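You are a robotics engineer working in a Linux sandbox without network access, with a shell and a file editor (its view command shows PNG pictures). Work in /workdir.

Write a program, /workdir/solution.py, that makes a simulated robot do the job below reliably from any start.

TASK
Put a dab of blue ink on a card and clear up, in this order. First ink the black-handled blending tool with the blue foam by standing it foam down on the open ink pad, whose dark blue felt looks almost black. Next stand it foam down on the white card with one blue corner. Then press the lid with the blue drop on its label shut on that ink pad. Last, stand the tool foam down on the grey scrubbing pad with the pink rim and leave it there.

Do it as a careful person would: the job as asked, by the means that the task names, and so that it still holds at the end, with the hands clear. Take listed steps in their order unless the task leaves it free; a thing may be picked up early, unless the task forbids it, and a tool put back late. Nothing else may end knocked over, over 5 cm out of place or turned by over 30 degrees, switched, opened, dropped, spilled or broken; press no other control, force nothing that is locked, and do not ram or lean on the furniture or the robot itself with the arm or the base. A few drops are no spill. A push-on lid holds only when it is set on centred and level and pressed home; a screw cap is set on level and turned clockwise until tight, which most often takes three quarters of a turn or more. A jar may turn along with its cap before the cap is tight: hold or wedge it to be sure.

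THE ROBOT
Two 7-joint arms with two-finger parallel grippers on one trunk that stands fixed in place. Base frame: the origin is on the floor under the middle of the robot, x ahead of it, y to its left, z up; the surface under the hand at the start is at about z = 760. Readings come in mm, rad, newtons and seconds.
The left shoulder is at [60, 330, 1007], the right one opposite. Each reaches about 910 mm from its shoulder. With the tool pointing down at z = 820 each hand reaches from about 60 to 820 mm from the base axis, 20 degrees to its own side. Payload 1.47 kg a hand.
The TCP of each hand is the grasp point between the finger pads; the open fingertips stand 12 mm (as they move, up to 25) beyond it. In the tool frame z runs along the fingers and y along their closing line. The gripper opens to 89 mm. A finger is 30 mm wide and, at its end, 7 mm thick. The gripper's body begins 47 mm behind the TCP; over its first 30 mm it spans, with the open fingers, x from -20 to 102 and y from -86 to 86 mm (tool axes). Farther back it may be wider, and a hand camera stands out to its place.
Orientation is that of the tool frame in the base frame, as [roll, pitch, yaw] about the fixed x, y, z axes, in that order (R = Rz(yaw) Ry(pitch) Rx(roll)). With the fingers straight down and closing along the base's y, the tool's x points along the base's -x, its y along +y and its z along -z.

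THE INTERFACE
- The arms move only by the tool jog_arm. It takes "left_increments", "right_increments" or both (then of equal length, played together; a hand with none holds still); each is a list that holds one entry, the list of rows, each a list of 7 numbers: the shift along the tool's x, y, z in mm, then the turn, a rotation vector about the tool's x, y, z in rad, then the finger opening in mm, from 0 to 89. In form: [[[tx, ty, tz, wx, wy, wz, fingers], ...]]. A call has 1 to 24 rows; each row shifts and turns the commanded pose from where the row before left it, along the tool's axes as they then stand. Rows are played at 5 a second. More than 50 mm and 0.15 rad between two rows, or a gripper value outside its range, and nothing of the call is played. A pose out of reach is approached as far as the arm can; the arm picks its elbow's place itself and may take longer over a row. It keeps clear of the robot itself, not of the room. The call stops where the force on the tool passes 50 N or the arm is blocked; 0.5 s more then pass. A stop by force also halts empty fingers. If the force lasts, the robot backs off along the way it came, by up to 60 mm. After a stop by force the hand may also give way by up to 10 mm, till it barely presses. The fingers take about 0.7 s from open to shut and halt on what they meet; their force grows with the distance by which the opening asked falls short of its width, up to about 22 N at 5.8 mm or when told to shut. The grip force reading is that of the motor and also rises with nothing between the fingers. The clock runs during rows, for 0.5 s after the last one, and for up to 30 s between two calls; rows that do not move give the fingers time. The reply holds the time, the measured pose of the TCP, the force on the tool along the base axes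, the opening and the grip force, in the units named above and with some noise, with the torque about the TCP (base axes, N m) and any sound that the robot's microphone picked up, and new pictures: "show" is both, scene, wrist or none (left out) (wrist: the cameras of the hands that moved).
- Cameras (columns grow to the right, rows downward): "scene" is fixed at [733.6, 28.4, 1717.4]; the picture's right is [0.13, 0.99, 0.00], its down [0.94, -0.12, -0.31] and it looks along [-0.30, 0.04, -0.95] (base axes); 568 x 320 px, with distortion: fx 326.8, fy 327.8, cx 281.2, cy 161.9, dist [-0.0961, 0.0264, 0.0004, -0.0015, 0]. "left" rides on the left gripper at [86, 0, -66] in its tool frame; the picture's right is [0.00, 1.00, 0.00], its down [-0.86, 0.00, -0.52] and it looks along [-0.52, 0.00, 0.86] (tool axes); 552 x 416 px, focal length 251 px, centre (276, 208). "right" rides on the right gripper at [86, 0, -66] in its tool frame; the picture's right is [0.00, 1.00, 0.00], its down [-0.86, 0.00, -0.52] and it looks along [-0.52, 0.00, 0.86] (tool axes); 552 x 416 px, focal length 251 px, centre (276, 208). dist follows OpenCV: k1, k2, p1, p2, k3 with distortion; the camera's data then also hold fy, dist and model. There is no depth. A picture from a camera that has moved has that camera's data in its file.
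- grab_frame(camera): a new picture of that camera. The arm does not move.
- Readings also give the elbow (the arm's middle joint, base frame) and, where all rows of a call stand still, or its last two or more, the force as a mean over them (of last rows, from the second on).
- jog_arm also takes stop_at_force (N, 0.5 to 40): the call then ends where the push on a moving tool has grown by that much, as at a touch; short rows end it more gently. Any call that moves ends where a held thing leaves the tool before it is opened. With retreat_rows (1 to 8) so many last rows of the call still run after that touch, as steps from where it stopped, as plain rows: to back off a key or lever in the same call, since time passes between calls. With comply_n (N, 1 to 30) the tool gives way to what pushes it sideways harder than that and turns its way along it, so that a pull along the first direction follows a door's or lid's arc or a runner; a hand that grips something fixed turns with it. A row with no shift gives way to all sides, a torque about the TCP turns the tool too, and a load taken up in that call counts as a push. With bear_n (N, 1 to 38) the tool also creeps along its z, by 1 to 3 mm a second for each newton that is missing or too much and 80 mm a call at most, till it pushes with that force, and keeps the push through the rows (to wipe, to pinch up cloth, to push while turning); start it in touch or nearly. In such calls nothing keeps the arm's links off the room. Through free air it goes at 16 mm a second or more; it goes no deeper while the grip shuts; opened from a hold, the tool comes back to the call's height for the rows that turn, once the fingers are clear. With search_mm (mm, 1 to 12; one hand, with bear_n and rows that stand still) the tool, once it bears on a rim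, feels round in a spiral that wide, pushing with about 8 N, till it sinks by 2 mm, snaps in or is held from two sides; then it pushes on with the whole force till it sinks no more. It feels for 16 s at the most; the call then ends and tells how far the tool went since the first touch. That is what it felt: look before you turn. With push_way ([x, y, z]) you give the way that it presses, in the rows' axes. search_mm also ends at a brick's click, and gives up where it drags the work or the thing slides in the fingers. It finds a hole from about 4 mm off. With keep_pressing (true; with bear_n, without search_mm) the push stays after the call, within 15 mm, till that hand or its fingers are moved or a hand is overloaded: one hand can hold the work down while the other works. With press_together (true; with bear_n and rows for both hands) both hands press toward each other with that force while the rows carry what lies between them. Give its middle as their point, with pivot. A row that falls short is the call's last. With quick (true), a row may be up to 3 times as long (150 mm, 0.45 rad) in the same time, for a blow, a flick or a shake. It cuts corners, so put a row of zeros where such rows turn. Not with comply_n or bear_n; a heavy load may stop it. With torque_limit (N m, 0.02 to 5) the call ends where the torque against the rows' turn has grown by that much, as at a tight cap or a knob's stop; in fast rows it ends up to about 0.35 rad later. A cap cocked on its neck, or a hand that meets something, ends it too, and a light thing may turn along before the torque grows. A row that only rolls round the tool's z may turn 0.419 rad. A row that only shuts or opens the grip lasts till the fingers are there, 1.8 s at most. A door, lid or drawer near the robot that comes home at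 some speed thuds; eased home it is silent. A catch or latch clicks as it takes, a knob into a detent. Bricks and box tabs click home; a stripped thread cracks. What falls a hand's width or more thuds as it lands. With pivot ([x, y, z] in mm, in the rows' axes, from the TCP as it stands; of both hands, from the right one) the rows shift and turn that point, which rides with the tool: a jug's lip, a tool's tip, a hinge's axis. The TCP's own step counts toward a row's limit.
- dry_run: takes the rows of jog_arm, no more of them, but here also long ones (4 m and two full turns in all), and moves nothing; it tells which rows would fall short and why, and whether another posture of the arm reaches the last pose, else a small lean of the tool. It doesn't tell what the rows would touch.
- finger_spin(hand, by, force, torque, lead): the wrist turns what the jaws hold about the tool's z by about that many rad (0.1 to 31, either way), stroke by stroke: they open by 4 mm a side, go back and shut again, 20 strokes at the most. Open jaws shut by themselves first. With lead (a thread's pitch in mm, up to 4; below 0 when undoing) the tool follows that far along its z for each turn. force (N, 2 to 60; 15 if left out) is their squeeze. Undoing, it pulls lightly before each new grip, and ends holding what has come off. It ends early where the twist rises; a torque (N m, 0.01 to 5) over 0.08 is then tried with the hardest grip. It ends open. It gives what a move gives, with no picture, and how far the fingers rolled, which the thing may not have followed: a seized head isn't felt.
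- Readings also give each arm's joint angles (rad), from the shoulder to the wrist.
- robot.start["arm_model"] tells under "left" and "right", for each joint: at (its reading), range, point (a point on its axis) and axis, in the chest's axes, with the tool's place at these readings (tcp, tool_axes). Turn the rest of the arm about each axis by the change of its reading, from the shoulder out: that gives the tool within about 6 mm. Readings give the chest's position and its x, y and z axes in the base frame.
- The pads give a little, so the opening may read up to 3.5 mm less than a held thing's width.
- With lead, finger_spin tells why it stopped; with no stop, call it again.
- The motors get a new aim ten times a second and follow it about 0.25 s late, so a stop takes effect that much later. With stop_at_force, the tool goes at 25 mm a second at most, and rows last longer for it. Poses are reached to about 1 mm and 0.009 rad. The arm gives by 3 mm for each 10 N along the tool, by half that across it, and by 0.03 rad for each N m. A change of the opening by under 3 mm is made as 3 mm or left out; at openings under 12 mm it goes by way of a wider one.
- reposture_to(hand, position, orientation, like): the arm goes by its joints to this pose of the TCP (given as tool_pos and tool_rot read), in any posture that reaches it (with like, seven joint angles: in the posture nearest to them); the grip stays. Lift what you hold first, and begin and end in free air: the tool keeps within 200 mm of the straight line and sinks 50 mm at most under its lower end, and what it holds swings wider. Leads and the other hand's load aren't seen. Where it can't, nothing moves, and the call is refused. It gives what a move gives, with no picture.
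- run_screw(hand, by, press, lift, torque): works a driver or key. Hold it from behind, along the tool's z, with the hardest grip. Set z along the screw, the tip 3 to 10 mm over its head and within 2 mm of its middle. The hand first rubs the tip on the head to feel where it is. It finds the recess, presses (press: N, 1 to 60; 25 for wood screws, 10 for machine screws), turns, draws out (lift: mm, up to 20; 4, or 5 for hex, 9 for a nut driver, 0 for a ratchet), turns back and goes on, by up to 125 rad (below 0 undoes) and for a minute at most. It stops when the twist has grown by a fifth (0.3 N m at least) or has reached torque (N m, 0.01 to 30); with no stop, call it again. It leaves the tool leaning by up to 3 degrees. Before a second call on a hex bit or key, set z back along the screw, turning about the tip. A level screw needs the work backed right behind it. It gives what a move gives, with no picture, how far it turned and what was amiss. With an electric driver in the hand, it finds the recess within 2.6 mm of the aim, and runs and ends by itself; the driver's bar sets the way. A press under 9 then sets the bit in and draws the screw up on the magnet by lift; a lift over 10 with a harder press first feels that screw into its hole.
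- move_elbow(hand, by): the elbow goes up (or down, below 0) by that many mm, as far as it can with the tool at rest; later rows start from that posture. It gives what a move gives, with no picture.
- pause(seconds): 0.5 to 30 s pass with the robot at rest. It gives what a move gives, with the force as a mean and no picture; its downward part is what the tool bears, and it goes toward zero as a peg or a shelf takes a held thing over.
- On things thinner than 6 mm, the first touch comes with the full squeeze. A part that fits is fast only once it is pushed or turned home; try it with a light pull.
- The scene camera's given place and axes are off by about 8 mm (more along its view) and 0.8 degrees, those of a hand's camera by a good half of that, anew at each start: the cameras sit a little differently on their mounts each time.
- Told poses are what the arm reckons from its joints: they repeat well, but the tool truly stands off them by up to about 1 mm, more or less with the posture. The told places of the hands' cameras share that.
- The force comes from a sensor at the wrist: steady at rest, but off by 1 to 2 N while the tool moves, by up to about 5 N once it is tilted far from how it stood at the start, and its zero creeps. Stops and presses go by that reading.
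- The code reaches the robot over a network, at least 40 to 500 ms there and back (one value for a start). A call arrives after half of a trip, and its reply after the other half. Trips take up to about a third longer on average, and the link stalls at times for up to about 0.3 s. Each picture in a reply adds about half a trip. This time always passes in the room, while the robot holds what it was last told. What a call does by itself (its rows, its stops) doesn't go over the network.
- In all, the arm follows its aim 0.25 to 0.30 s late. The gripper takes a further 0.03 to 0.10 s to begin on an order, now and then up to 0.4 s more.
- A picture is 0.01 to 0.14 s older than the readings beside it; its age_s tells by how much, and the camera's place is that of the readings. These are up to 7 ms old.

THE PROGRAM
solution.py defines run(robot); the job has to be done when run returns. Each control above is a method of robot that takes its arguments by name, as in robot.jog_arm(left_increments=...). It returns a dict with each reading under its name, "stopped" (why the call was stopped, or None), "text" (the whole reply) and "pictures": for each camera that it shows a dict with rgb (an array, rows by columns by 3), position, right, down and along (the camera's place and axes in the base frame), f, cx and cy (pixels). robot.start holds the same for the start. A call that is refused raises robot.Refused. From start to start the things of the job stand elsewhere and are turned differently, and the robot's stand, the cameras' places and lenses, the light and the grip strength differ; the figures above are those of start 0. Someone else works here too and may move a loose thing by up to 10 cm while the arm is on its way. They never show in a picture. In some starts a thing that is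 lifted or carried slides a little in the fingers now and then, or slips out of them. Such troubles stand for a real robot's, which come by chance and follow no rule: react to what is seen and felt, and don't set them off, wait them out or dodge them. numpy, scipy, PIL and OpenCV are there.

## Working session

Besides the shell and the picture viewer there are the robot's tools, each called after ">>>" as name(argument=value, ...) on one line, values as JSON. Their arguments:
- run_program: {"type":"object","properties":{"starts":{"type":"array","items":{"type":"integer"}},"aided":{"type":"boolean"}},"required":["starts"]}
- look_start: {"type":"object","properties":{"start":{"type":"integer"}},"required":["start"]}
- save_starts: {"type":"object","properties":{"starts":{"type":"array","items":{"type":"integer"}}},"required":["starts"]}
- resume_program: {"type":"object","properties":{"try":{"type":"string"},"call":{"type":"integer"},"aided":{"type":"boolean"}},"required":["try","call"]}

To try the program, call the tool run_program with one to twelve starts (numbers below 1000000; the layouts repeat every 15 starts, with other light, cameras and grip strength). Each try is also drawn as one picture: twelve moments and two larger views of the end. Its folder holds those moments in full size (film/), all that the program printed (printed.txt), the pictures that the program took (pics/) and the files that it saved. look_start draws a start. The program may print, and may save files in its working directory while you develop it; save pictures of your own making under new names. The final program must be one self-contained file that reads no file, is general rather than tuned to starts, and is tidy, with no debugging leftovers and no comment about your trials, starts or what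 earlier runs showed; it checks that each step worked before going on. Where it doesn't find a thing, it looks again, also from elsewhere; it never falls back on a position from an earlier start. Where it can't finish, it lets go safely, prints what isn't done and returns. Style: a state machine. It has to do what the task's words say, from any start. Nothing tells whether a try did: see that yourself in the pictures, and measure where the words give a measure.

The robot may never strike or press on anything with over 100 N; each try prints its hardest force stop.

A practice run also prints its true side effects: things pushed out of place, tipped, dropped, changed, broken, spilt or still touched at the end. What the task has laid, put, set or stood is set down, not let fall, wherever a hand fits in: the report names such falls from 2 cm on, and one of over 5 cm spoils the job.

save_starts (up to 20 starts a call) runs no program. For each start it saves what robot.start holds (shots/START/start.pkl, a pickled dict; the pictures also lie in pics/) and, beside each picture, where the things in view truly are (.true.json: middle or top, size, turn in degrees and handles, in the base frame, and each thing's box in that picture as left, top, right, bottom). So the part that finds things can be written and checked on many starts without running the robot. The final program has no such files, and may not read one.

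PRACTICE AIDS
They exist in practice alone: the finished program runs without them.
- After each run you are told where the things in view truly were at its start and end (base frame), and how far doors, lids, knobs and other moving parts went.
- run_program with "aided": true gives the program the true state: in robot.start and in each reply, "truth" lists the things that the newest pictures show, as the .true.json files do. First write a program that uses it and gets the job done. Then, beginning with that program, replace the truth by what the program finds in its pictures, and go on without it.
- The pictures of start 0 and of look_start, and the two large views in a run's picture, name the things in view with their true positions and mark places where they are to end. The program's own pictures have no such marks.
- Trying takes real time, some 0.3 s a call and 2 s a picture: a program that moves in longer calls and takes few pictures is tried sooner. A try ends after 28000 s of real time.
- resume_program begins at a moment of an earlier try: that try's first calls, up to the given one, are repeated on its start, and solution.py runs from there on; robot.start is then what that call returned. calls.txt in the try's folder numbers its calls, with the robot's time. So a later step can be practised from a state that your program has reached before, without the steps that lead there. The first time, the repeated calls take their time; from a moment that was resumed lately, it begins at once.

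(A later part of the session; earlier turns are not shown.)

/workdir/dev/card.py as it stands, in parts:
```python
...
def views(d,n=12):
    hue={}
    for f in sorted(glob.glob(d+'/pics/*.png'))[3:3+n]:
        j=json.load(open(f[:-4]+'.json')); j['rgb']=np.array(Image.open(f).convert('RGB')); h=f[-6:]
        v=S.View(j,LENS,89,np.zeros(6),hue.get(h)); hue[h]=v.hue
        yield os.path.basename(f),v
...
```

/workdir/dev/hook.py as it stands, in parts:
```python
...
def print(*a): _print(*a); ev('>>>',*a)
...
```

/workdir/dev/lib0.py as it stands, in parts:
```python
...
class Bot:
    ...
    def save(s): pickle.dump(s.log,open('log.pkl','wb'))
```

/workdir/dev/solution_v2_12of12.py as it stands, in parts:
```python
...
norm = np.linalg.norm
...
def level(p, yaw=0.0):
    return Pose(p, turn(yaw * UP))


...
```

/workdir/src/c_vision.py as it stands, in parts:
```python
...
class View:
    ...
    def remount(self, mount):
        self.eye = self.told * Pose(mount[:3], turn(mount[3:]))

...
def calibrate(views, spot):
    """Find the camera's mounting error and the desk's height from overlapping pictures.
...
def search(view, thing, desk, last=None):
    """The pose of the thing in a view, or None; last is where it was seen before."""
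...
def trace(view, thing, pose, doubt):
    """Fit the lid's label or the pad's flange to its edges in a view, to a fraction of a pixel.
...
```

>>> run_program(starts=[210004,225008,240013,255005,270009,285011,300010,315007,330006,345001,360012,375000])

```text
start 210004: the program ran to its end; ended at 326 s after 155 calls; force stops 0; side effects: none; picture: runs/038_start210004/film.png
truly, at the start (base frame, mm): blending tool for blue ink middle [753.0, -156.0, 773.0], turned -84.0 degrees; blue ink pad middle [690.0, 43.0, 768.0], turned -124.0 degrees; white card with a blue corner middle [739.0, -74.0, 761.0], its own corners [[670.0, -19.0, 760.0], [669.0, -127.0, 760.0], [809.0, -128.0, 760.0], [809.0, -20.0, 760.0]], 100% lying open; stamp scrubbing pad middle [655.0, -255.0, 767.0], turned -171.0 degrees; blue foam pad middle [791.0, -151.0, 779.0], turned -84.0 degrees; ink roller middle [717.0, -520.0, 767.0], turned -90.0 degrees
truly, at the end (base frame, mm): blending tool for blue ink middle [654.0, -254.0, 816.0], turned -170.0 degrees; white card with a blue corner middle [739.0, -74.0, 761.0], its own corners [[669.0, -19.0, 760.0], [669.0, -127.0, 760.0], [809.0, -128.0, 760.0], [809.0, -20.0, 760.0]], 100% lying open; stamp scrubbing pad middle [655.0, -255.0, 767.0], turned -171.0 degrees; stamping platform lid middle [728.0, 630.0, 773.0], turned to -0.5 degrees (shut 0.0, open 171.0); stamping platform middle [731.0, 630.0, 769.0], turned -90.0 degrees; cream card middle [720.0, 415.0, 761.0], its own corners [[652.0, 471.0, 760.0], [648.0, 363.0, 760.0], [788.0, 358.0, 760.0], [792.0, 466.0, 760.0]], 100% lying open
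truly, parts that move: heat tool switch turns from -12 (shut) to 12 (open) degrees: -12 at the start, -12 to -12 on the way, -12 at the end; rubber roller turns from 0 (shut) to 360 (open) degrees: 1.8 at the start, 1.8 to 1.8 on the way, 1.8 at the end; stamping platform lid turns from 0 (shut) to 171 (open) degrees: -0.5 at the start, -0.5 to -0.5 on the way, -0.5 at the end; tool stand turntable turns from 0 (shut) to 360 (open) degrees: -0 at the start, -0 to -0 on the way, -0 at the end
Done: stand the tool on the ink pad
Done: stand the tool on the card
The lid snapped home.
Done: press the lid shut on the ink pad
Done: leave the tool on the scrubbing pad
All done.

start 225008: the program ran to its end; ended at 334 s after 157 calls; force stops 0; side effects: none; picture: runs/038_start225008/film.png
truly, at the start (base frame, mm): blending tool for blue ink middle [753.0, -106.0, 773.0], turned -84.0 degrees; blue ink pad middle [698.0, 98.0, 768.0], turned 51.0 degrees; white card with a blue corner middle [739.0, -24.0, 761.0], its own corners [[670.0, 31.0, 760.0], [669.0, -77.0, 760.0], [809.0, -78.0, 760.0], [809.0, 30.0, 760.0]], 100% lying open; stamp scrubbing pad middle [517.0, -241.0, 767.0], turned 21.0 degrees; blue foam pad middle [792.0, -101.0, 779.0], turned -84.0 degrees; ink roller middle [717.0, -470.0, 767.0], turned -90.0 degrees
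truly, at the end (base frame, mm): blending tool for blue ink middle [519.0, -239.0, 816.0], turned -175.0 degrees; white card with a blue corner middle [739.0, -24.0, 761.0], its own corners [[669.0, 31.0, 760.0], [669.0, -77.0, 760.0], [809.0, -78.0, 760.0], [809.0, 30.0, 760.0]], 100% lying open; stamp scrubbing pad middle [517.0, -241.0, 767.0], turned 21.0 degrees; embosser lever middle [717.0, -790.0, 875.0], turned to -0.0 degrees (shut 0.0, open 33.0); ink roller middle [717.0, -470.0, 767.0], turned -90.0 degrees; stamping platform lid middle [728.0, 680.0, 773.0], turned to -0.5 degrees (shut 0.0, open 171.0); stamping platform middle [731.0, 680.0, 769.0], turned -90.0 degrees; craft heat tool middle [746.0, -585.0, 785.0], turned -90.0 degrees; cream card middle [720.0, 465.0, 761.0], its own corners [[652.0, 521.0, 760.0], [648.0, 413.0, 760.0], [788.0, 408.0, 760.0], [792.0, 516.0, 760.0]], 100% lying open; blue foam pad middle [519.0, -239.0, 777.0], turned -175.0 degrees; heat tool switch middle [805.0, -586.0, 815.0], turned to -12.0 degrees (shut -12.0, open 12.0)
truly, parts that move: embosser lever turns from 0 (shut) to 33 (open) degrees: -0 at the start, -0 to -0 on the way, -0 at the end; heat tool switch turns from -12 (shut) to 12 (open) degrees: -12 at the start, -12 to -12 on the way, -12 at the end; stamping platform lid turns from 0 (shut) to 171 (open) degrees: -0.5 at the start, -0.5 to -0.5 on the way, -0.5 at the end; rubber roller turns from 0 (shut) to 360 (open) degrees: 1.8 at the start, 1.8 to 1.8 on the way, 1.8 at the end; tool stand turntable turns from 0 (shut) to 360 (open) degrees: -0 at the start, -0 to -0 on the way, -0 at the end
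Done: stand the tool on the ink pad
Done: stand the tool on the card
The lid snapped home.
Done: press the lid shut on the ink pad
Done: leave the tool on the scrubbing pad
All done.

start 240013: the program ran to its end; ended at 298 s after 150 calls; force stops 0; side effects: none; picture: runs/038_start240013/film.png
truly, at the start (base frame, mm): blending tool for blue ink middle [753.0, -56.0, 773.0], turned -84.0 degrees; blue ink pad middle [647.0, 176.0, 768.0], turned 114.0 degrees; white card with a blue corner middle [739.0, 26.0, 761.0], its own corners [[670.0, 81.0, 760.0], [669.0, -27.0, 760.0], [809.0, -28.0, 760.0], [809.0, 80.0, 760.0]], 100% lying open; stamp scrubbing pad middle [612.0, -139.0, 767.0], turned 110.0 degrees
truly, at the end (base frame, mm): blending tool for blue ink middle [612.0, -140.0, 816.0], turned -166.0 degrees; white card with a blue corner middle [739.0, 26.0, 761.0], its own corners [[669.0, 81.0, 760.0], [669.0, -27.0, 760.0], [809.0, -28.0, 760.0], [809.0, 80.0, 760.0]], 100% lying open; stamp scrubbing pad middle [612.0, -139.0, 767.0], turned 110.0 degrees; cream card middle [720.0, 515.0, 761.0], its own corners [[652.0, 571.0, 760.0], [648.0, 463.0, 760.0], [788.0, 458.0, 760.0], [792.0, 566.0, 760.0]], 100% lying open; ink roller middle [717.0, -420.0, 767.0], turned -90.0 degrees
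truly, parts that move: heat tool switch turns from -12 (shut) to 12 (open) degrees: -12 at the start, -12 to -12 on the way, -12 at the end; rubber roller turns from 0 (shut) to 360 (open) degrees: 1.8 at the start, 1.8 to 1.8 on the way, 1.8 at the end; stamping platform lid turns from 0 (shut) to 171 (open) degrees: -0.5 at the start, -0.5 to -0.5 on the way, -0.5 at the end
Done: stand the tool on the ink pad
Done: stand the tool on the card
The lid snapped home.
Done: press the lid shut on the ink pad
Done: leave the tool on the scrubbing pad
All done.

start 255005: the program ran to its end; ended at 323 s after 174 calls; force stops 0; side effects: none; picture: runs/038_start255005/film.png
truly, at the start (base frame, mm): blending tool for blue ink middle [703.0, -106.0, 773.0], turned -84.0 degrees; blue ink pad middle [588.0, 119.0, 768.0], turned -48.0 degrees; white card with a blue corner middle [689.0, -24.0, 761.0], its own corners [[620.0, 31.0, 760.0], [619.0, -77.0, 760.0], [759.0, -78.0, 760.0], [759.0, 30.0, 760.0]], 100% lying open; stamp scrubbing pad middle [477.0, -239.0, 767.0], turned 93.0 degrees
truly, at the end (base frame, mm): 
truly, parts that move: heat tool switch turns from -12 (shut) to 12 (open) degrees: -12 at the start, -12 to -12 on the way, -12 at the end; rubber roller turns from 0 (shut) to 360 (open) degrees: 1.8 at the start, 1.8 to 1.8 on the way, 1.8 at the end; stamping platform lid turns from 0 (shut) to 171 (open) degrees: -0.5 at the start, -0.5 to -0.5 on the way, -0.5 at the end
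Done: stand the tool on the ink pad
Done: stand the tool on the card
seat_lid: the lid slipped out of the fingers
The lid snapped home.
Done: press the lid shut on the ink pad
Done: leave the tool on the scrubbing pad
All done.

start 270009: the program ran to its end; ended at 320 s after 160 calls; force stops 0; side effects: none; picture: runs/038_start270009/film.png
truly, at the start (base frame, mm): blending tool for blue ink middle [653.0, -156.0, 773.0], turned -84.0 degrees; blue ink pad middle [578.0, 59.0, 768.0], turned -98.0 degrees; white card with a blue corner middle [639.0, -74.0, 761.0], its own corners [[570.0, -19.0, 760.0], [569.0, -127.0, 760.0], [709.0, -128.0, 760.0], [709.0, -20.0, 760.0]], 100% lying open; stamp scrubbing pad middle [424.0, -340.0, 767.0], turned 88.0 degrees; blue ink pad lid middle [734.0, 101.0, 767.0], turned -64.0 degrees; blue foam pad middle [691.0, -151.0, 779.0], turned -84.0 degrees; cream card middle [620.0, 415.0, 761.0], its own corners [[552.0, 471.0, 760.0], [548.0, 363.0, 760.0], [688.0, 358.0, 760.0], [692.0, 466.0, 760.0]], 100% lying open; ink roller middle [617.0, -520.0, 767.0], turned -90.0 degrees
truly, at the end (base frame, mm): blending tool for blue ink middle [418.0, -341.0, 816.0], turned -146.0 degrees; white card with a blue corner middle [639.0, -74.0, 761.0], its own corners [[570.0, -19.0, 760.0], [569.0, -127.0, 760.0], [709.0, -128.0, 760.0], [709.0, -20.0, 760.0]], 100% lying open; stamp scrubbing pad middle [424.0, -340.0, 767.0], turned 88.0 degrees; ink roller middle [617.0, -520.0, 767.0], turned -90.0 degrees; stamping platform lid middle [628.0, 630.0, 773.0], turned to -0.5 degrees (shut 0.0, open 171.0); stamping platform middle [631.0, 630.0, 769.0], turned -90.0 degrees; craft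 heat tool middle [646.0, -635.0, 785.0], turned -90.0 degrees; blue foam pad middle [418.0, -341.0, 777.0], turned -146.0 degrees; embosser lever middle [617.0, -840.0, 875.0], turned to -0.0 degrees (shut 0.0, open 33.0); heat tool switch middle [705.0, -636.0, 815.0], turned to -12.0 degrees (shut -12.0, open 12.0); rubber roller middle [684.0, -520.0, 776.0], turned to 1.8 degrees (shut 0.0, open 360.0); cream card middle [620.0, 415.0, 761.0], its own corners [[552.0, 471.0, 760.0], [548.0, 363.0, 760.0], [688.0, 358.0, 760.0], [692.0, 466.0, 760.0]], 100% lying open; seal embosser middle [637.0, -840.0, 803.0], turned -90.0 degrees; embosser die middle [660.0, -840.0, 783.0], slid to -0.0 (shut 0.0, open 8.0)
truly, parts that move: embosser lever turns from 0 (shut) to 33 (open) degrees: -0 at the start, -0 to -0 on the way, -0 at the end; heat tool switch turns from -12 (shut) to 12 (open) degrees: -12 at the start, -12 to -12 on the way, -12 at the end; rubber roller turns from 0 (shut) to 360 (open) degrees: 1.8 at the start, 1.8 to 1.8 on the way, 1.8 at the end; embosser die slides from 0 (shut) to 8 (open) mm: -0 at the start, -0 to -0 on the way, -0 at the end; stamping platform lid turns from 0 (shut) to 171 (open) degrees: -0.5 at the start, -0.5 to -0.5 on the way, -0.5 at the end
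Done: stand the tool on the ink pad
Done: stand the tool on the card
The lid snapped home.
Done: press the lid shut on the ink pad
Done: leave the tool on the scrubbing pad
All done.

start 285011: the program ran to its end; ended at 317 s after 156 calls; force stops 0; side effects: none; picture: runs/038_start285011/film.png
truly, at the start (base frame, mm): blending tool for blue ink middle [703.0, -106.0, 773.0], turned -84.0 degrees; blue ink pad middle [634.0, 89.0, 768.0], turned 81.0 degrees; white card with a blue corner middle [689.0, -24.0, 761.0], its own corners [[620.0, 31.0, 760.0], [619.0, -77.0, 760.0], [759.0, -78.0, 760.0], [759.0, 30.0, 760.0]], 100% lying open; stamp scrubbing pad middle [532.0, -141.0, 767.0], turned 14.0 degrees; blue foam pad middle [742.0, -101.0, 779.0], turned -84.0 degrees; ink roller middle [667.0, -470.0, 767.0], turned -90.0 degrees
truly, at the end (base frame, mm): blending tool for blue ink middle [534.0, -141.0, 816.0], turned -164.0 degrees; blue ink pad middle [631.0, 94.0, 768.0], turned 81.0 degrees; white card with a blue corner middle [689.0, -24.0, 761.0], its own corners [[620.0, 31.0, 760.0], [619.0, -77.0, 760.0], [759.0, -78.0, 760.0], [759.0, 30.0, 760.0]], 100% lying open; stamp scrubbing pad middle [532.0, -141.0, 767.0], turned 14.0 degrees; stamping platform lid middle [678.0, 680.0, 773.0], turned to -0.5 degrees (shut 0.0, open 171.0); ink roller middle [667.0, -470.0, 767.0], turned -90.0 degrees; stamping platform middle [681.0, 680.0, 769.0], turned -90.0 degrees; craft heat tool middle [696.0, -585.0, 785.0], turned -90.0 degrees; cream card middle [670.0, 465.0, 761.0], its own corners [[602.0, 521.0, 760.0], [598.0, 413.0, 760.0], [738.0, 408.0, 760.0], [742.0, 516.0, 760.0]], 100% lying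 open
truly, parts that move: heat tool switch turns from -12 (shut) to 12 (open) degrees: -12 at the start, -12 to -12 on the way, -12 at the end; stamping platform lid turns from 0 (shut) to 171 (open) degrees: -0.5 at the start, -0.5 to -0.5 on the way, -0.5 at the end; rubber roller turns from 0 (shut) to 360 (open) degrees: 1.8 at the start, 1.8 to 1.8 on the way, 1.8 at the end
Done: stand the tool on the ink pad
Done: stand the tool on the card
The lid snapped home.
Done: press the lid shut on the ink pad
Done: leave the tool on the scrubbing pad
All done.

start 300010: the program ran to its end; ended at 362 s after 195 calls; force stops 0; side effects: none; picture: runs/038_start300010/film.png
truly, at the start (base frame, mm): blending tool for blue ink middle [753.0, -156.0, 773.0], turned -84.0 degrees; blue ink pad middle [745.0, 58.0, 768.0], turned -59.0 degrees; white card with a blue corner middle [739.0, -74.0, 761.0], its own corners [[670.0, -19.0, 760.0], [669.0, -127.0, 760.0], [809.0, -128.0, 760.0], [809.0, -20.0, 760.0]], 100% lying open; stamp scrubbing pad middle [596.0, -200.0, 767.0], turned 160.0 degrees; blue foam pad middle [791.0, -151.0, 779.0], turned -84.0 degrees
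truly, at the end (base frame, mm): blending tool for blue ink middle [595.0, -202.0, 816.0], turned 177.0 degrees; white card with a blue corner middle [739.0, -74.0, 761.0], its own corners [[670.0, -19.0, 760.0], [669.0, -127.0, 760.0], [809.0, -128.0, 760.0], [809.0, -20.0, 760.0]], 100% lying open; stamp scrubbing pad middle [596.0, -200.0, 767.0], turned 160.0 degrees; ink roller middle [717.0, -520.0, 767.0], turned -90.0 degrees; stamping platform lid middle [728.0, 630.0, 773.0], turned to -0.5 degrees (shut 0.0, open 171.0); stamping platform middle [731.0, 630.0, 769.0], turned -90.0 degrees; cream card middle [720.0, 415.0, 761.0], its own corners [[652.0, 471.0, 760.0], [648.0, 363.0, 760.0], [788.0, 358.0, 760.0], [792.0, 466.0, 760.0]], 100% lying open
truly, parts that move: heat tool switch turns from -12 (shut) to 12 (open) degrees: -12 at the start, -12 to -12 on the way, -12 at the end; stamping platform lid turns from 0 (shut) to 171 (open) degrees: -0.5 at the start, -0.5 to -0.5 on the way, -0.5 at the end; rubber roller turns from 0 (shut) to 360 (open) degrees: 1.8 at the start, 1.8 to 1.8 on the way, 1.8 at the end
Done: stand the tool on the ink pad
Done: stand the tool on the card
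seat_lid: the lid slipped out of the fingers
seat_lid: the lid slipped out of the fingers
The lid snapped home.
Done: press the lid shut on the ink pad
Done: leave the tool on the scrubbing pad
All done.

start 315007: the program ran to its end; ended at 307 s after 160 calls; force stops 0; side effects: none; picture: runs/038_start315007/film.png
truly, at the start (base frame, mm): blending tool for blue ink middle [753.0, -156.0, 773.0], turned -84.0 degrees; blue ink pad middle [665.0, 48.0, 768.0], turned -7.0 degrees; white card with a blue corner middle [739.0, -74.0, 761.0], its own corners [[670.0, -19.0, 760.0], [669.0, -127.0, 760.0], [809.0, -128.0, 760.0], [809.0, -20.0, 760.0]], 100% lying open; stamp scrubbing pad middle [577.0, -208.0, 767.0], turned -161.0 degrees; blue foam pad middle [791.0, -151.0, 779.0], turned -84.0 degrees; ink roller middle [717.0, -520.0, 767.0], turned -90.0 degrees
truly, at the end (base frame, mm): blending tool for blue ink middle [576.0, -210.0, 816.0], turned -163.0 degrees; blue ink pad middle [646.0, 46.0, 768.0], turned 8.0 degrees; white card with a blue corner middle [739.0, -74.0, 761.0], its own corners [[670.0, -19.0, 760.0], [669.0, -127.0, 760.0], [809.0, -128.0, 760.0], [809.0, -20.0, 760.0]], 100% lying open; stamp scrubbing pad middle [577.0, -208.0, 767.0], turned -161.0 degrees; ink roller middle [717.0, -520.0, 767.0], turned -90.0 degrees; stamping platform lid middle [728.0, 630.0, 773.0], turned to -0.5 degrees (shut 0.0, open 171.0); stamping platform middle [731.0, 630.0, 769.0], turned -90.0 degrees; embosser lever middle [717.0, -840.0, 875.0], turned to -0.0 degrees (shut 0.0, open 33.0); craft heat tool middle [746.0, -635.0, 785.0], turned -90.0 degrees; cream card middle [720.0, 415.0, 761.0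], its own corners [[652.0, 471.0, 760.0], [648.0, 363.0, 760.0], [788.0, 358.0, 760.0], [792.0, 466.0, 760.0]], 100% lying open; heat tool switch middle [805.0, -636.0, 815.0], turned to -12.0 degrees (shut -12.0, open 12.0); rubber roller middle [784.0, -520.0, 776.0], turned to 1.8 degrees (shut 0.0, open 360.0)
truly, parts that move: embosser lever turns from 0 (shut) to 33 (open) degrees: -0 at the start, -0 to -0 on the way, -0 at the end; heat tool switch turns from -12 (shut) to 12 (open) degrees: -12 at the start, -12 to -12 on the way, -12 at the end; rubber roller turns from 0 (shut) to 360 (open) degrees: 1.8 at the start, 1.8 to 1.8 on the way, 1.8 at the end; stamping platform lid turns from 0 (shut) to 171 (open) degrees: -0.5 at the start, -0.5 to -0.5 on the way, -0.5 at the end
Done: stand the tool on the ink pad
Done: stand the tool on the card
The lid snapped home.
Done: press the lid shut on the ink pad
Done: leave the tool on the scrubbing pad
All done.

start 330006: the program ran to its end; ended at 323 s after 156 calls; force stops 0; side effects: none; picture: runs/038_start330006/film.png
truly, at the start (base frame, mm): blending tool for blue ink middle [703.0, -106.0, 773.0], turned -84.0 degrees; blue ink pad middle [609.0, 91.0, 768.0], turned 123.0 degrees; white card with a blue corner middle [689.0, -24.0, 761.0], its own corners [[620.0, 31.0, 760.0], [619.0, -77.0, 760.0], [759.0, -78.0, 760.0], [759.0, 30.0, 760.0]], 100% lying open; stamp scrubbing pad middle [486.0, -268.0, 767.0], turned -133.0 degrees; blue ink pad lid middle [784.0, 151.0, 767.0], turned -64.0 degrees
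truly, at the end (base frame, mm): blending tool for blue ink middle [485.0, -270.0, 816.0], turned -159.0 degrees; white card with a blue corner middle [689.0, -24.0, 761.0], its own corners [[619.0, 31.0, 760.0], [619.0, -77.0, 760.0], [758.0, -78.0, 760.0], [759.0, 30.0, 760.0]], 100% lying open; stamp scrubbing pad middle [486.0, -268.0, 767.0], turned -133.0 degrees; stamping platform lid middle [678.0, 680.0, 773.0], turned to -0.5 degrees (shut 0.0, open 171.0); ink roller middle [667.0, -470.0, 767.0], turned -90.0 degrees; stamping platform middle [681.0, 680.0, 769.0], turned -90.0 degrees; craft heat tool middle [696.0, -585.0, 785.0], turned -90.0 degrees; cream card middle [670.0, 465.0, 761.0], its own corners [[602.0, 521.0, 760.0], [598.0, 413.0, 760.0], [738.0, 408.0, 760.0], [742.0, 516.0, 760.0]], 100% lying open; blue foam pad middle [485.0, -270.0, 777.0], turned -159.0 degrees
truly, parts that move: heat tool switch turns from -12 (shut) to 12 (open) degrees: -12 at the start, -12 to -12 on the way, -12 at the end; embosser die slides from 0 (shut) to 8 (open) mm: -0 at the start, -0 to -0 on the way, -0 at the end; stamping platform lid turns from 0 (shut) to 171 (open) degrees: -0.5 at the start, -0.5 to -0.5 on the way, -0.5 at the end; rubber roller turns from 0 (shut) to 360 (open) degrees: 1.8 at the start, 1.8 to 1.8 on the way, 1.8 at the end
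Done: stand the tool on the ink pad
Done: stand the tool on the card
The lid snapped home.
Done: press the lid shut on the ink pad
Done: leave the tool on the scrubbing pad
All done.

start 345001: the program ran to its end; ended at 284 s after 153 calls; force stops 0; side effects: none; picture: runs/038_start345001/film.png
truly, at the start (base frame, mm): blending tool for blue ink middle [653.0, -56.0, 773.0], turned -84.0 degrees; blue ink pad middle [645.0, 158.0, 768.0], turned -59.0 degrees; white card with a blue corner middle [639.0, 26.0, 761.0], its own corners [[570.0, 81.0, 760.0], [569.0, -27.0, 760.0], [709.0, -28.0, 760.0], [709.0, 80.0, 760.0]], 100% lying open; stamp scrubbing pad middle [630.0, -244.0, 767.0], turned 73.0 degrees; blue ink pad lid middle [734.0, 201.0, 767.0], turned -64.0 degrees; cream card middle [620.0, 515.0, 761.0], its own corners [[552.0, 571.0, 760.0], [548.0, 463.0, 760.0], [688.0, 458.0, 760.0], [692.0, 566.0, 760.0]], 100% lying open; blue foam pad middle [692.0, -51.0, 779.0], turned -84.0 degrees; ink roller middle [617.0, -420.0, 767.0], turned -90.0 degrees; white gift tag blank middle [785.0, 380.0, 761.0], its own corners [[746.0, 411.0, 760.0], [740.0, 357.0, 760.0], [825.0, 349.0, 760.0], [830.0, 402.0, 760.0]], 100% lying open; rubber roller middle [684.0, -420.0, 776.0], turned to 1.8 degrees (shut 0.0, open 360.0); kraft gift tag blank middle [782.0, 470.0, 761.0], its own corners [[737.0, 493.0, 760.0], [742.0, 439.0, 760.0], [827.0, 447.0, 760.0], [822.0, 500.0, 760.0]], 100% lying open; red ink pad lid middle [850.0, 255.0, 772.0], turned -79.0 degrees; red ink pad middle [850.0, 255.0, 768.0], turned -79.0 degrees
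truly, at the end (base frame, mm): blending tool for blue ink middle [630.0, -245.0, 816.0], turned -169.0 degrees; white card with a blue corner middle [639.0, 26.0, 761.0], its own corners [[570.0, 81.0, 760.0], [569.0, -27.0, 760.0], [709.0, -28.0, 760.0], [709.0, 80.0, 760.0]], 100% lying open; stamp scrubbing pad middle [630.0, -244.0, 767.0], turned 73.0 degrees; embosser lever middle [617.0, -740.0, 875.0], turned to -0.0 degrees (shut 0.0, open 33.0); cream card middle [620.0, 515.0, 761.0], its own corners [[552.0, 571.0, 760.0], [548.0, 463.0, 760.0], [688.0, 458.0, 760.0], [692.0, 566.0, 760.0]], 100% lying open; craft heat tool middle [646.0, -535.0, 785.0], turned -90.0 degrees; stamping platform lid middle [628.0, 730.0, 773.0], turned to -0.5 degrees (shut 0.0, open 171.0); stamping platform middle [631.0, 730.0, 769.0], turned -90.0 degrees; ink roller middle [617.0, -420.0, 767.0], turned -90.0 degrees; heat tool switch middle [705.0, -536.0, 815.0], turned to -12.0 degrees (shut -12.0, open 12.0); seal embosser middle [637.0, -740.0, 803.0], turned -90.0 degrees; embosser die middle [660.0, -740.0, 783.0], slid to -0.0 (shut 0.0, open 8.0); rubber roller middle [684.0, -420.0, 776.0], turned to 1.8 degrees (shut 0.0, open 360.0)
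truly, parts that move: rubber roller turns from 0 (shut) to 360 (open) degrees: 1.8 at the start, 1.8 to 1.8 on the way, 1.8 at the end; embosser lever turns from 0 (shut) to 33 (open) degrees: -0 at the start, -0 to -0 on the way, -0 at the end; heat tool switch turns from -12 (shut) to 12 (open) degrees: -12 at the start, -12 to -12 on the way, -12 at the end; embosser die slides from 0 (shut) to 8 (open) mm: -0 at the start, -0 to -0 on the way, -0 at the end; stamping platform lid turns from 0 (shut) to 171 (open) degrees: -0.5 at the start, -0.5 to -0.5 on the way, -0.5 at the end
Done: stand the tool on the ink pad
Done: stand the tool on the card
The lid snapped home.
Done: press the lid shut on the ink pad
Done: leave the tool on the scrubbing pad
All done.

start 360012: the program ran to its end; ended at 287 s after 167 calls; force stops 0; side effects: none; picture: runs/038_start360012/film.png
truly, at the start (base frame, mm): blending tool for blue ink middle [653.0, -106.0, 773.0], turned -84.0 degrees; blue ink pad middle [614.0, 126.0, 768.0], turned 163.0 degrees; white card with a blue corner middle [639.0, -24.0, 761.0], its own corners [[570.0, 31.0, 760.0], [569.0, -77.0, 760.0], [709.0, -78.0, 760.0], [709.0, 30.0, 760.0]], 100% lying open; stamp scrubbing pad middle [570.0, -350.0, 767.0], turned 171.0 degrees; ink roller middle [617.0, -470.0, 767.0], turned -90.0 degrees; blue foam pad middle [692.0, -101.0, 779.0], turned -84.0 degrees; blue ink pad lid middle [734.0, 151.0, 767.0], turned -64.0 degrees
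truly, at the end (base frame, mm): blending tool for blue ink middle [569.0, -350.0, 816.0], turned -153.0 degrees; blue ink pad middle [613.0, 124.0, 768.0], turned 163.0 degrees; white card with a blue corner middle [639.0, -24.0, 761.0], its own corners [[569.0, 31.0, 760.0], [569.0, -77.0, 760.0], [709.0, -78.0, 760.0], [709.0, 30.0, 760.0]], 100% lying open; stamp scrubbing pad middle [570.0, -350.0, 767.0], turned 171.0 degrees; ink roller middle [617.0, -470.0, 767.0], turned -90.0 degrees; craft heat tool middle [646.0, -585.0, 785.0], turned -90.0 degrees; cream card middle [620.0, 465.0, 761.0], its own corners [[552.0, 521.0, 760.0], [548.0, 413.0, 760.0], [688.0, 408.0, 760.0], [692.0, 516.0, 760.0]], 100% lying open; blue foam pad middle [569.0, -350.0, 777.0], turned -153.0 degrees; rubber roller middle [684.0, -470.0, 776.0], turned to 1.8 degrees (shut 0.0, open 360.0)
truly, parts that move: heat tool switch turns from -12 (shut) to 12 (open) degrees: -12 at the start, -12 to -12 on the way, -12 at the end; rubber roller turns from 0 (shut) to 360 (open) degrees: 1.8 at the start, 1.8 to 1.8 on the way, 1.8 at the end; stamping platform lid turns from 0 (shut) to 171 (open) degrees: -0.5 at the start, -0.5 to -0.5 on the way, -0.5 at the end
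Done: stand the tool on the ink pad
Done: stand the tool on the card
Done: press the lid shut on the ink pad
Done: leave the tool on the scrubbing pad
All done.

start 375000: the program ran to its end; ended at 339 s after 152 calls; force stops 0; side effects: none; picture: runs/038_start375000/film.png
truly, at the start (base frame, mm): blending tool for blue ink middle [703.0, -56.0, 773.0], turned -84.0 degrees; blue ink pad middle [615.0, 142.0, 768.0], turned 81.0 degrees; white card with a blue corner middle [689.0, 26.0, 761.0], its own corners [[620.0, 81.0, 760.0], [619.0, -27.0, 760.0], [759.0, -28.0, 760.0], [759.0, 80.0, 760.0]], 100% lying open; stamp scrubbing pad middle [413.0, -134.0, 767.0], turned 8.0 degrees; embosser lever middle [667.0, -740.0, 875.0], turned to -0.0 degrees (shut 0.0, open 33.0); embosser die middle [710.0, -740.0, 783.0], slid to -0.0 (shut 0.0, open 8.0); seal embosser middle [687.0, -740.0, 803.0], turned -90.0 degrees; craft heat tool middle [696.0, -535.0, 785.0], turned -90.0 degrees; heat tool switch middle [755.0, -536.0, 815.0], turned to -12.0 degrees (shut -12.0, open 12.0); ink roller middle [667.0, -420.0, 767.0], turned -90.0 degrees
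truly, at the end (base frame, mm): blending tool for blue ink middle [410.0, -136.0, 816.0], turned -163.0 degrees; white card with a blue corner middle [689.0, 26.0, 761.0], its own corners [[620.0, 81.0, 760.0], [619.0, -27.0, 760.0], [759.0, -28.0, 760.0], [759.0, 80.0, 760.0]], 100% lying open; stamp scrubbing pad middle [413.0, -134.0, 767.0], turned 8.0 degrees; embosser lever middle [667.0, -740.0, 875.0], turned to -0.0 degrees (shut 0.0, open 33.0); cream card middle [670.0, 515.0, 761.0], its own corners [[602.0, 571.0, 760.0], [598.0, 463.0, 760.0], [738.0, 458.0, 760.0], [742.0, 566.0, 760.0]], 100% lying open; stamping platform lid middle [678.0, 730.0, 773.0], turned to -0.5 degrees (shut 0.0, open 171.0); craft heat tool middle [696.0, -535.0, 785.0], turned -90.0 degrees; ink roller middle [667.0, -420.0, 767.0], turned -90.0 degrees; stamping platform middle [681.0, 730.0, 769.0], turned -90.0 degrees; seal embosser middle [687.0, -740.0, 803.0], turned -90.0 degrees; embosser die middle [710.0, -740.0, 783.0], slid to -0.0 (shut 0.0, open 8.0); heat tool switch middle [755.0, -536.0, 815.0], turned to -12.0 degrees (shut -12.0, open 12.0); rubber roller middle [734.0, -420.0, 776.0], turned to 1.8 degrees (shut 0.0, open 360.0)
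truly, parts that move: embosser lever turns from 0 (shut) to 33 (open) degrees: -0 at the start, -0 to -0 on the way, -0 at the end; embosser die slides from 0 (shut) to 8 (open) mm: -0 at the start, -0 to -0 on the way, -0 at the end; heat tool switch turns from -12 (shut) to 12 (open) degrees: -12 at the start, -12 to -12 on the way, -12 at the end; rubber roller turns from 0 (shut) to 360 (open) degrees: 1.8 at the start, 1.8 to 1.8 on the way, 1.8 at the end; stamping platform lid turns from 0 (shut) to 171 (open) degrees: -0.5 at the start, -0.5 to -0.5 on the way, -0.5 at the end
Done: stand the tool on the ink pad
Done: stand the tool on the card
The lid snapped home.
Done: press the lid shut on the ink pad
Done: leave the tool on the scrubbing pad
All done.
```

```bash
cd /workdir && sed -n 100,150p runs/038_start360012/calls.txt | tr '\n' ';' | sed 's/jog_arm/j/g'; echo; ls runs/038_start360012/pics | grep png | tr '\n' ' '; echo;  ls runs/038_start315007/pics | grep png | tr '\n' ' '; cat > dev/lidh.py <<'E'
import sys,glob,json,os
sys.path.insert(0,'/workdir/dev')
from card import *
def one(d):
    V=list(views(d,99)); M={}
    for side,name in ((1,'left'),(-1,'right')):
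        vs=[v for n,v in V[:12] if name in n]; M[name]=S.calibrate(vs,np.array([620,130*side,760.]))[0]
    s=os.path.basename(d)+': '
    for n,v in V[20:]:
        v.remount(M['left' if 'left' in n else 'right'])
        p=S.search(v,S.LID,760.,None) or S.search(v,S.LID,766.,None)
        if p and S.norm(p.p-v.eye.p)<290:
            q=S.trace(v,S.LID,p,S.FREE_DOUBT)
            if q and 762<q.p[2]<775: s+=f'\n    {n[:5]} xy {q.p[:2].round(1).tolist()} z {q.p[2]:.2f} tilt {np.degrees(q.tilt):.1f} yaw {np.degrees(q.yaw):.0f} dist {S.norm(q.p-v.eye.p):.0f}'
    return s
if __name__=='__main__':
    print('\n'.join(Pool(4).map(one,[d for p in sys.argv[1:] for d in sorted(glob.glob(f'/workdir/runs/{p}*'))])))
E
python dev/lidh.py 038_start360012 038_start315007 038_start255005 038_start345001
```

```text
100 189.6 s j;101 190.8 s j;102 192.0 s j;103 193.2 s j;104 194.5 s j;105 195.8 s j;106 196.9 s j;107 198.6 s j;108 200.0 s j;109 202.4 s j;110 202.4 s grab_frame;111 204.9 s j;112 205.0 s grab_frame;113 206.3 s j;114 207.4 s j;115 208.6 s j;116 209.8 s j;117 211.0 s j;118 212.2 s j;119 213.4 s j;120 214.5 s j;121 215.7 s j;122 216.9 s j;123 218.1 s j;124 219.3 s j;125 220.5 s j;126 221.7 s j;127 222.9 s j;128 224.2 s j;129 225.4 s j;130 226.6 s j;131 227.8 s j;132 231.8 s j;133 233.2 s j;134 235.5 s j;135 235.6 s grab_frame;136 236.9 s j;137 238.6 s reposture_to;138 240.2 s reposture_to;139 243.8 s j;140 243.9 s grab_frame;141 246.5 s j;142 246.6 s grab_frame;143 247.9 s j;144 251.2 s j;145 251.2 s grab_frame;146 252.6 s j;147 254.5 s reposture_to;148 257.1 s j;149 257.1 s grab_frame;150 258.4 s j;
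000_left.png 000_right.png 000_scene.png 005_left.png 009_left.png 013_left.png 015_left.png 018_left.png 021_left.png 028_right.png 032_right.png 036_right.png 038_right.png 041_right.png 044_right.png 050_right.png 052_right.png 056_right.png 058_right.png 067_right.png 079_left.png 081_left.png 084_left.png 086_left.png 093_left.png 101_left.png 104_left.png 107_left.png 110_left.png 135_left.png 137_left.png 163_left.png 168_right.png 171_right.png 174_right.png 178_right.png 185_right.png 192_right.png 196_right.png 
000_left.png 000_right.png 000_scene.png 006_left.png 010_left.png 014_left.png 016_left.png 019_left.png 022_left.png 029_right.png 033_right.png 037_right.png 039_right.png 042_right.png 045_right.png 051_right.png 053_right.png 057_right.png 059_right.png 069_right.png 080_right.png 083_right.png 086_right.png 088_right.png 096_right.png 104_right.png 106_right.png 110_right.png 113_right.png 119_left.png 126_left.png 128_left.png 138_left.png 142_left.png 157_left.png 160_left.png 162_left.png 166_left.png 169_left.png 175_left.png 185_right.png 190_right.png 038_start360012: 
038_start315007: 
    138_l xy [646.0, 45.9] z 765.70 tilt 0.3 yaw 7 dist 217
    142_l xy [646.2, 45.8] z 765.75 tilt 0.3 yaw 7 dist 169
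    157_l xy [646.4, 45.7] z 764.74 tilt 0.3 yaw 7 dist 229
038_start255005: 
    134_l xy [534.6, 161.6] z 769.22 tilt 10.6 yaw -36 dist 213
    139_l xy [535.0, 161.3] z 768.75 tilt 10.2 yaw -35 dist 177
    155_l xy [586.4, 127.1] z 766.79 tilt 1.0 yaw -48 dist 214
    159_l xy [587.3, 126.6] z 766.49 tilt 0.1 yaw -48 dist 166
    173_l xy [587.1, 126.1] z 765.73 tilt 1.1 yaw -48 dist 226
038_start345001: 
    131_l xy [643.3, 162.9] z 766.79 tilt 0.5 yaw -59 dist 210
    134_l xy [643.7, 162.5] z 766.25 tilt 0.1 yaw -59 dist 163
    151_l xy [643.7, 162.6] z 765.74 tilt 0.7 yaw -59 dist 222
    156_r xy [644.3, 162.3] z 766.45 tilt 0.3 yaw -59 dist 281
    164_r xy [644.6, 162.4] z 765.60 tilt 0.1 yaw -59 dist 238
```

```bash
cd /workdir && python - <<'E'
from PIL import Image,ImageDraw
d='runs/038_start360012/pics/'
names='101_left 104_left 107_left 110_left 135_left 137_left 163_left 168_right 174_right'.split()
W,H=552,416
s=Image.new('RGB',(W*3,H*3))
for i,n in enumerate(names):
    im=Image.open(d+n+'.png').convert('RGB').point(lambda v:int(255*(v/255)**0.7)); ImageDraw.Draw(im).text((4,4),n,fill='yellow'); s.paste(im,(i%3*W,i//3*H))
s.save('dev/a.png')
E
sed -n 80,112p runs/038_start360012/calls.txt | tr '\n' ';' | sed 's/jog_arm/j/g'
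```

```text
80 164.6 s grab_frame;81 167.1 s j;82 167.2 s grab_frame;83 168.5 s j;84 171.3 s j;85 171.3 s grab_frame;86 172.6 s j;87 175.2 s j;88 175.2 s grab_frame;89 176.6 s j;90 177.8 s j;91 179.0 s j;92 180.2 s j;93 181.4 s j;94 182.5 s j;95 183.7 s j;96 184.9 s j;97 186.1 s j;98 187.3 s j;99 188.5 s j;100 189.6 s j;101 190.8 s j;102 192.0 s j;103 193.2 s j;104 194.5 s j;105 195.8 s j;106 196.9 s j;107 198.6 s j;108 200.0 s j;109 202.4 s j;110 202.4 s grab_frame;111 204.9 s j;112 205.0 s grab_frame;
```

View /workdir/dev/a.png

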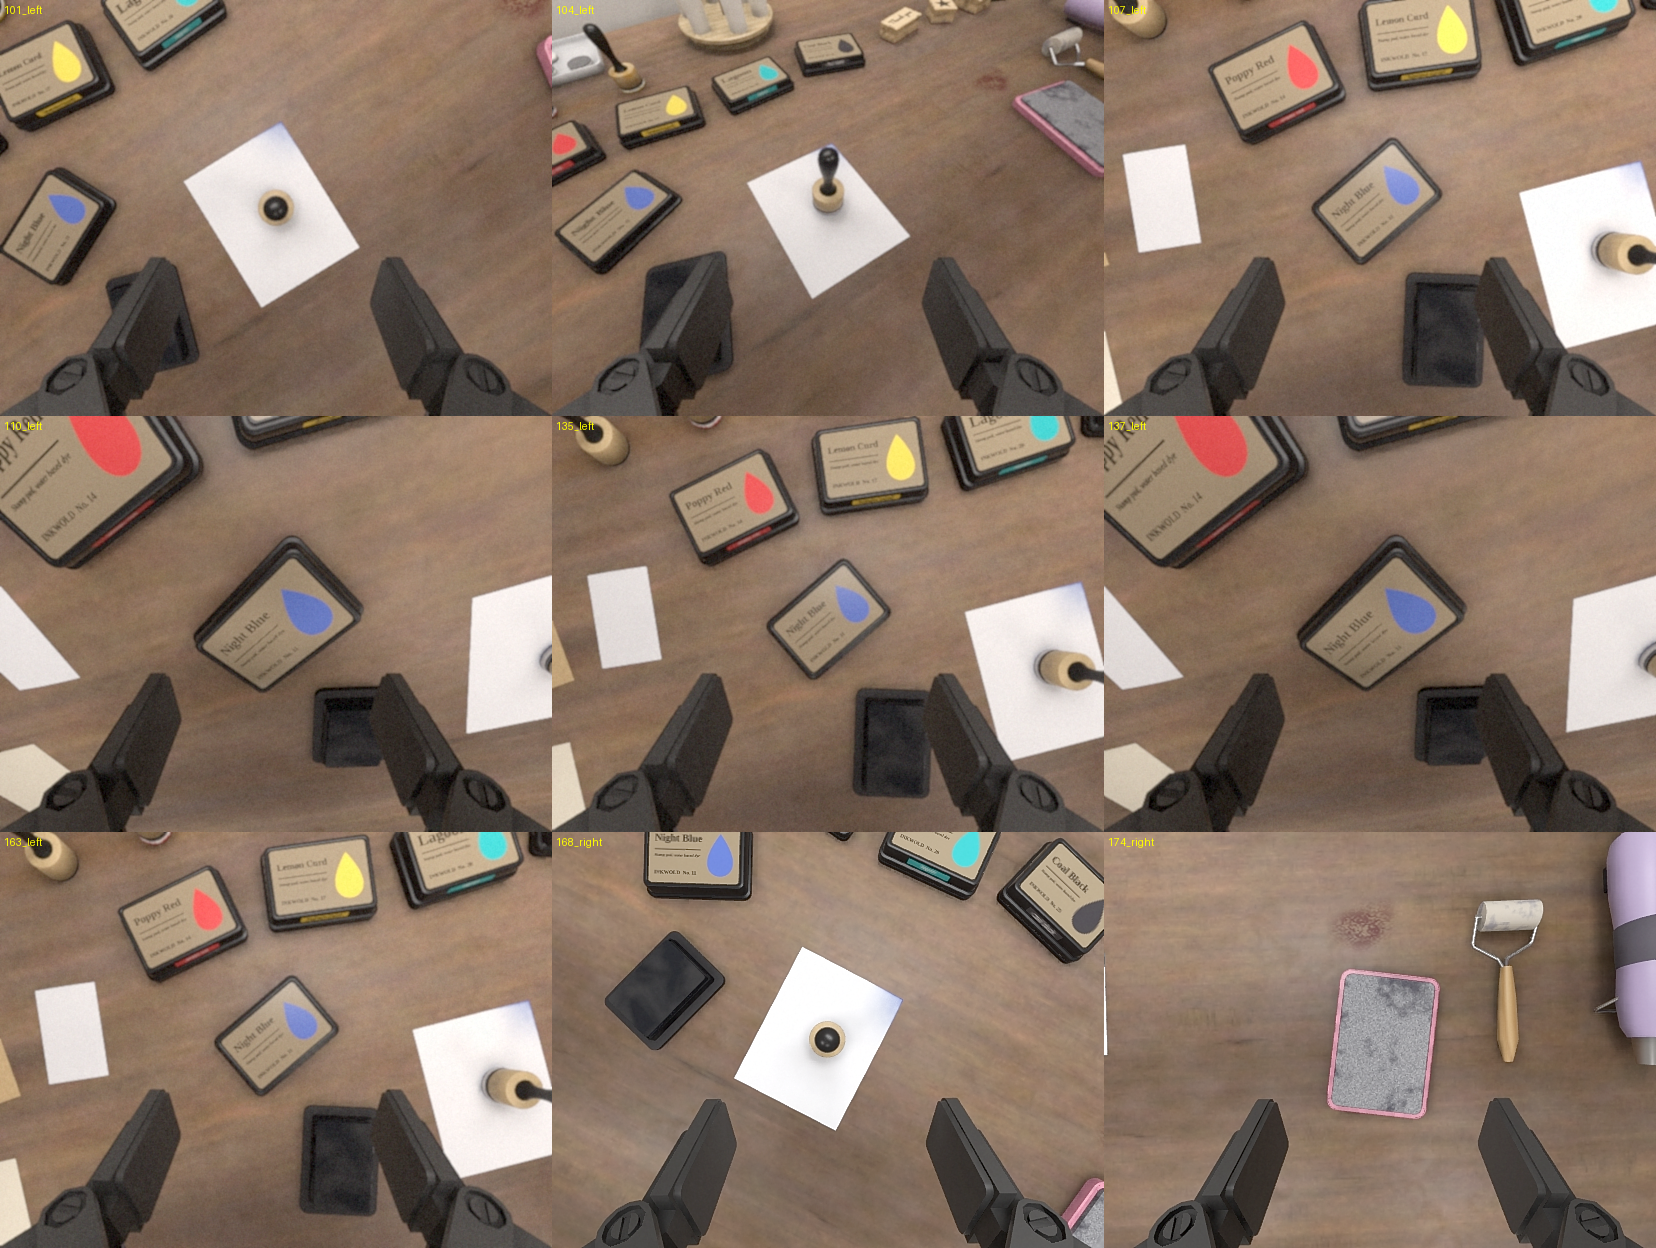

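```bash
cd /workdir && cat > dev/cal.py <<'E'
import sys,glob,json,os
sys.path.insert(0,'/workdir/dev')
from card import *
def one(d):
    V=list(views(d,12)); s=os.path.basename(d).ljust(16); desk=760.
    for side,name in ((1,'left'),(-1,'right')):
        vs=[v for n,v in V if name in n]
        if len(vs)!=6: return None
        m,desk=S.calibrate(vs,np.array([620,130*side,desk]))
        s+=f' {name[0]} desk {desk:.1f} {m[:3].round(1).tolist()} {np.degrees(m[3:]).round(1).tolist()}'
    return s
if __name__=='__main__':
    print('\n'.join(filter(None,Pool(4).map(one,[d for p in sys.argv[1:] for d in sorted(glob.glob(f'/workdir/runs/{p}*'))]))))
E
python dev/cal.py 038 034; python - <<'E'
import sys; sys.path.insert(0,'/workdir/dev')
from card import *
d='/workdir/runs/038_start360012'; V=list(views(d,99))
m,desk=S.calibrate([v for n,v in V[:6]],np.array([620,130,760.]))
for n,v in V:
    if n[:3] in ('107','110','135','137','163'):
        for mm in (m,0*m):
            v.remount(mm); p=S.search(v,S.LID,desk,S.level([734,151,desk],np.radians(-64))); q=p and S.trace(v,S.LID,p,S.FREE_DOUBT)
            print(n,'calibrated' if mm is m else 'told',q and (q.p.round(1).tolist(),round(np.degrees(q.tilt),1)),end=' | ')
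        print()
E
```

```text
038_start210004  l desk 760.0 [0.7, 0.9, -7.4] [-0.4, 0.1, 0.3] r desk 760.0 [1.0, -0.8, 1.9] [-0.3, 0.4, 0.8]
038_start225008  l desk 760.0 [0.8, 1.9, 3.3] [0.6, -0.1, -0.8] r desk 760.0 [-0.2, -1.9, 0.4] [-0.2, 0.2, -0.3]
038_start240013  l desk 760.0 [2.4, 0.6, 0.2] [-0.1, -0.3, -0.2] r desk 760.0 [3.1, -1.6, -3.4] [0.4, -0.1, -0.0]
038_start255005  l desk 760.0 [3.8, 6.7, -2.2] [0.5, -0.2, -0.5] r desk 760.0 [2.9, 0.9, 3.2] [-0.3, -0.0, -0.9]
038_start270009  l desk 760.0 [1.4, 0.2, 3.0] [0.3, 0.3, -0.7] r desk 760.0 [0.9, -2.3, -9.7] [0.1, 0.3, -0.1]
038_start285011  l desk 760.0 [-1.2, 0.6, -8.5] [0.0, -0.2, -0.5] r desk 760.0 [-2.3, 2.3, -0.1] [0.1, 0.1, 0.1]
038_start300010  l desk 760.0 [-1.6, 2.6, -9.4] [-0.0, 0.1, 0.1] r desk 760.0 [-1.4, -3.6, 2.9] [0.1, 0.5, 0.2]
038_start315007  l desk 760.0 [3.5, 5.1, -3.8] [-0.2, 0.1, -0.0] r desk 760.0 [-3.7, 2.9, 9.8] [-0.2, -0.5, -0.1]
038_start330006  l desk 760.0 [-1.1, -0.5, -6.5] [-0.3, 0.2, -0.1] r desk 760.0 [-2.0, -1.8, 0.6] [0.3, 0.3, 0.0]
038_start345001  l desk 760.0 [1.9, -0.1, 1.6] [0.5, 0.2, -0.3] r desk 760.0 [-1.8, -1.3, -3.9] [-0.1, 0.0, 0.1]
038_start360012  l desk 760.0 [0.4, 1.7, -1.5] [0.1, -0.0, 0.1] r desk 756.9 [-1.2, -5.4, 0.7] [-0.2, 0.1, -0.1]
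038_start375000  l desk 760.0 [1.5, 0.9, -3.0] [0.5, 0.4, -0.1] r desk 760.0 [-1.6, -1.2, -5.7] [0.2, -0.2, -0.2]
034_start105001  l desk 760.0 [0.7, -2.0, -1.1] [-0.4, 0.4, 0.1] r desk 760.0 [3.7, -4.1, 1.0] [-0.2, -0.3, 0.0]
034_start120002  l desk 760.0 [-1.4, -1.4, -2.0] [-0.2, 0.5, 0.1] r desk 760.0 [0.3, -4.6, 1.4] [0.1, -0.1, 0.1]
034_start135003  l desk 760.0 [2.6, -0.6, 2.6] [0.1, -0.0, -0.1] r desk 760.0 [2.4, -2.3, -4.6] [0.6, -0.1, 0.5]
034_start150004  l desk 760.0 [-0.0, 2.5, 6.9] [-0.1, 0.7, -0.0] r desk 760.0 [1.5, 0.3, 3.3] [0.1, -0.2, 0.1]
034_start15012   l desk 760.0 [-2.7, -0.7, 2.8] [0.1, 0.0, 0.1] r desk 760.0 [3.3, 4.7, -1.1] [-0.5, 0.2, 0.2]
034_start165007  l desk 760.0 [-1.6, 3.6, 1.8] [0.1, 0.4, -0.1] r desk 760.0 [-1.1, 4.6, 9.7] [-0.5, 0.0, 0.1]
034_start180008  l desk 760.0 [3.3, -4.5, -5.9] [0.0, -0.2, 0.2] r desk 760.0 [3.5, -2.4, 8.0] [0.5, -0.1, -0.1]
034_start30013   l desk 760.0 [2.5, -2.2, 5.8] [0.9, -0.4, 0.3] r desk 760.0 [2.7, -1.0, 3.1] [-0.2, 0.5, -1.0]
034_start45010   l desk 760.0 [0.2, 2.8, 5.9] [-0.1, 0.1, 0.3] r desk 760.0 [1.2, -4.1, 7.6] [-0.1, 0.1, 0.2]
034_start60006   l desk 760.0 [1.6, -5.4, 4.7] [0.2, 0.2, -0.3] r desk 760.0 [-0.8, -3.0, 1.4] [-0.0, 0.2, -0.5]
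034_start75014   l desk 760.0 [0.4, -5.9, 1.9] [-0.3, -0.2, 0.2] r desk 760.0 [-4.5, -1.7, -7.3] [0.1, 0.2, -0.0]
034_start90000   l desk 760.0 [4.1, 0.5, -7.5] [0.3, 0.2, 0.2] r desk 760.0 [0.2, -0.3, -7.0] [-0.0, 0.0, -0.0]
107_left.png calibrated ([732.6, 150.3, 761.0], np.float64(1.1)) | 107_left.png told ([734.0, 150.2, 759.5], np.float64(1.1)) | 
110_left.png calibrated ([733.0, 149.7, 760.5], np.float64(0.4)) | 110_left.png told ([733.6, 149.9, 758.4], np.float64(0.4)) | 
135_left.png calibrated ([733.2, 150.3, 761.1], np.float64(1.3)) | 135_left.png told ([734.6, 150.2, 759.6], np.float64(1.4)) | 
137_left.png calibrated ([734.2, 149.7, 760.3], np.float64(0.5)) | 137_left.png told ([734.7, 149.8, 758.3], np.float64(0.5)) | 
163_left.png calibrated ([733.5, 149.9, 761.5], np.float64(1.5)) | 163_left.png told ([734.9, 149.8, 759.9], np.float64(1.5)) | 
```

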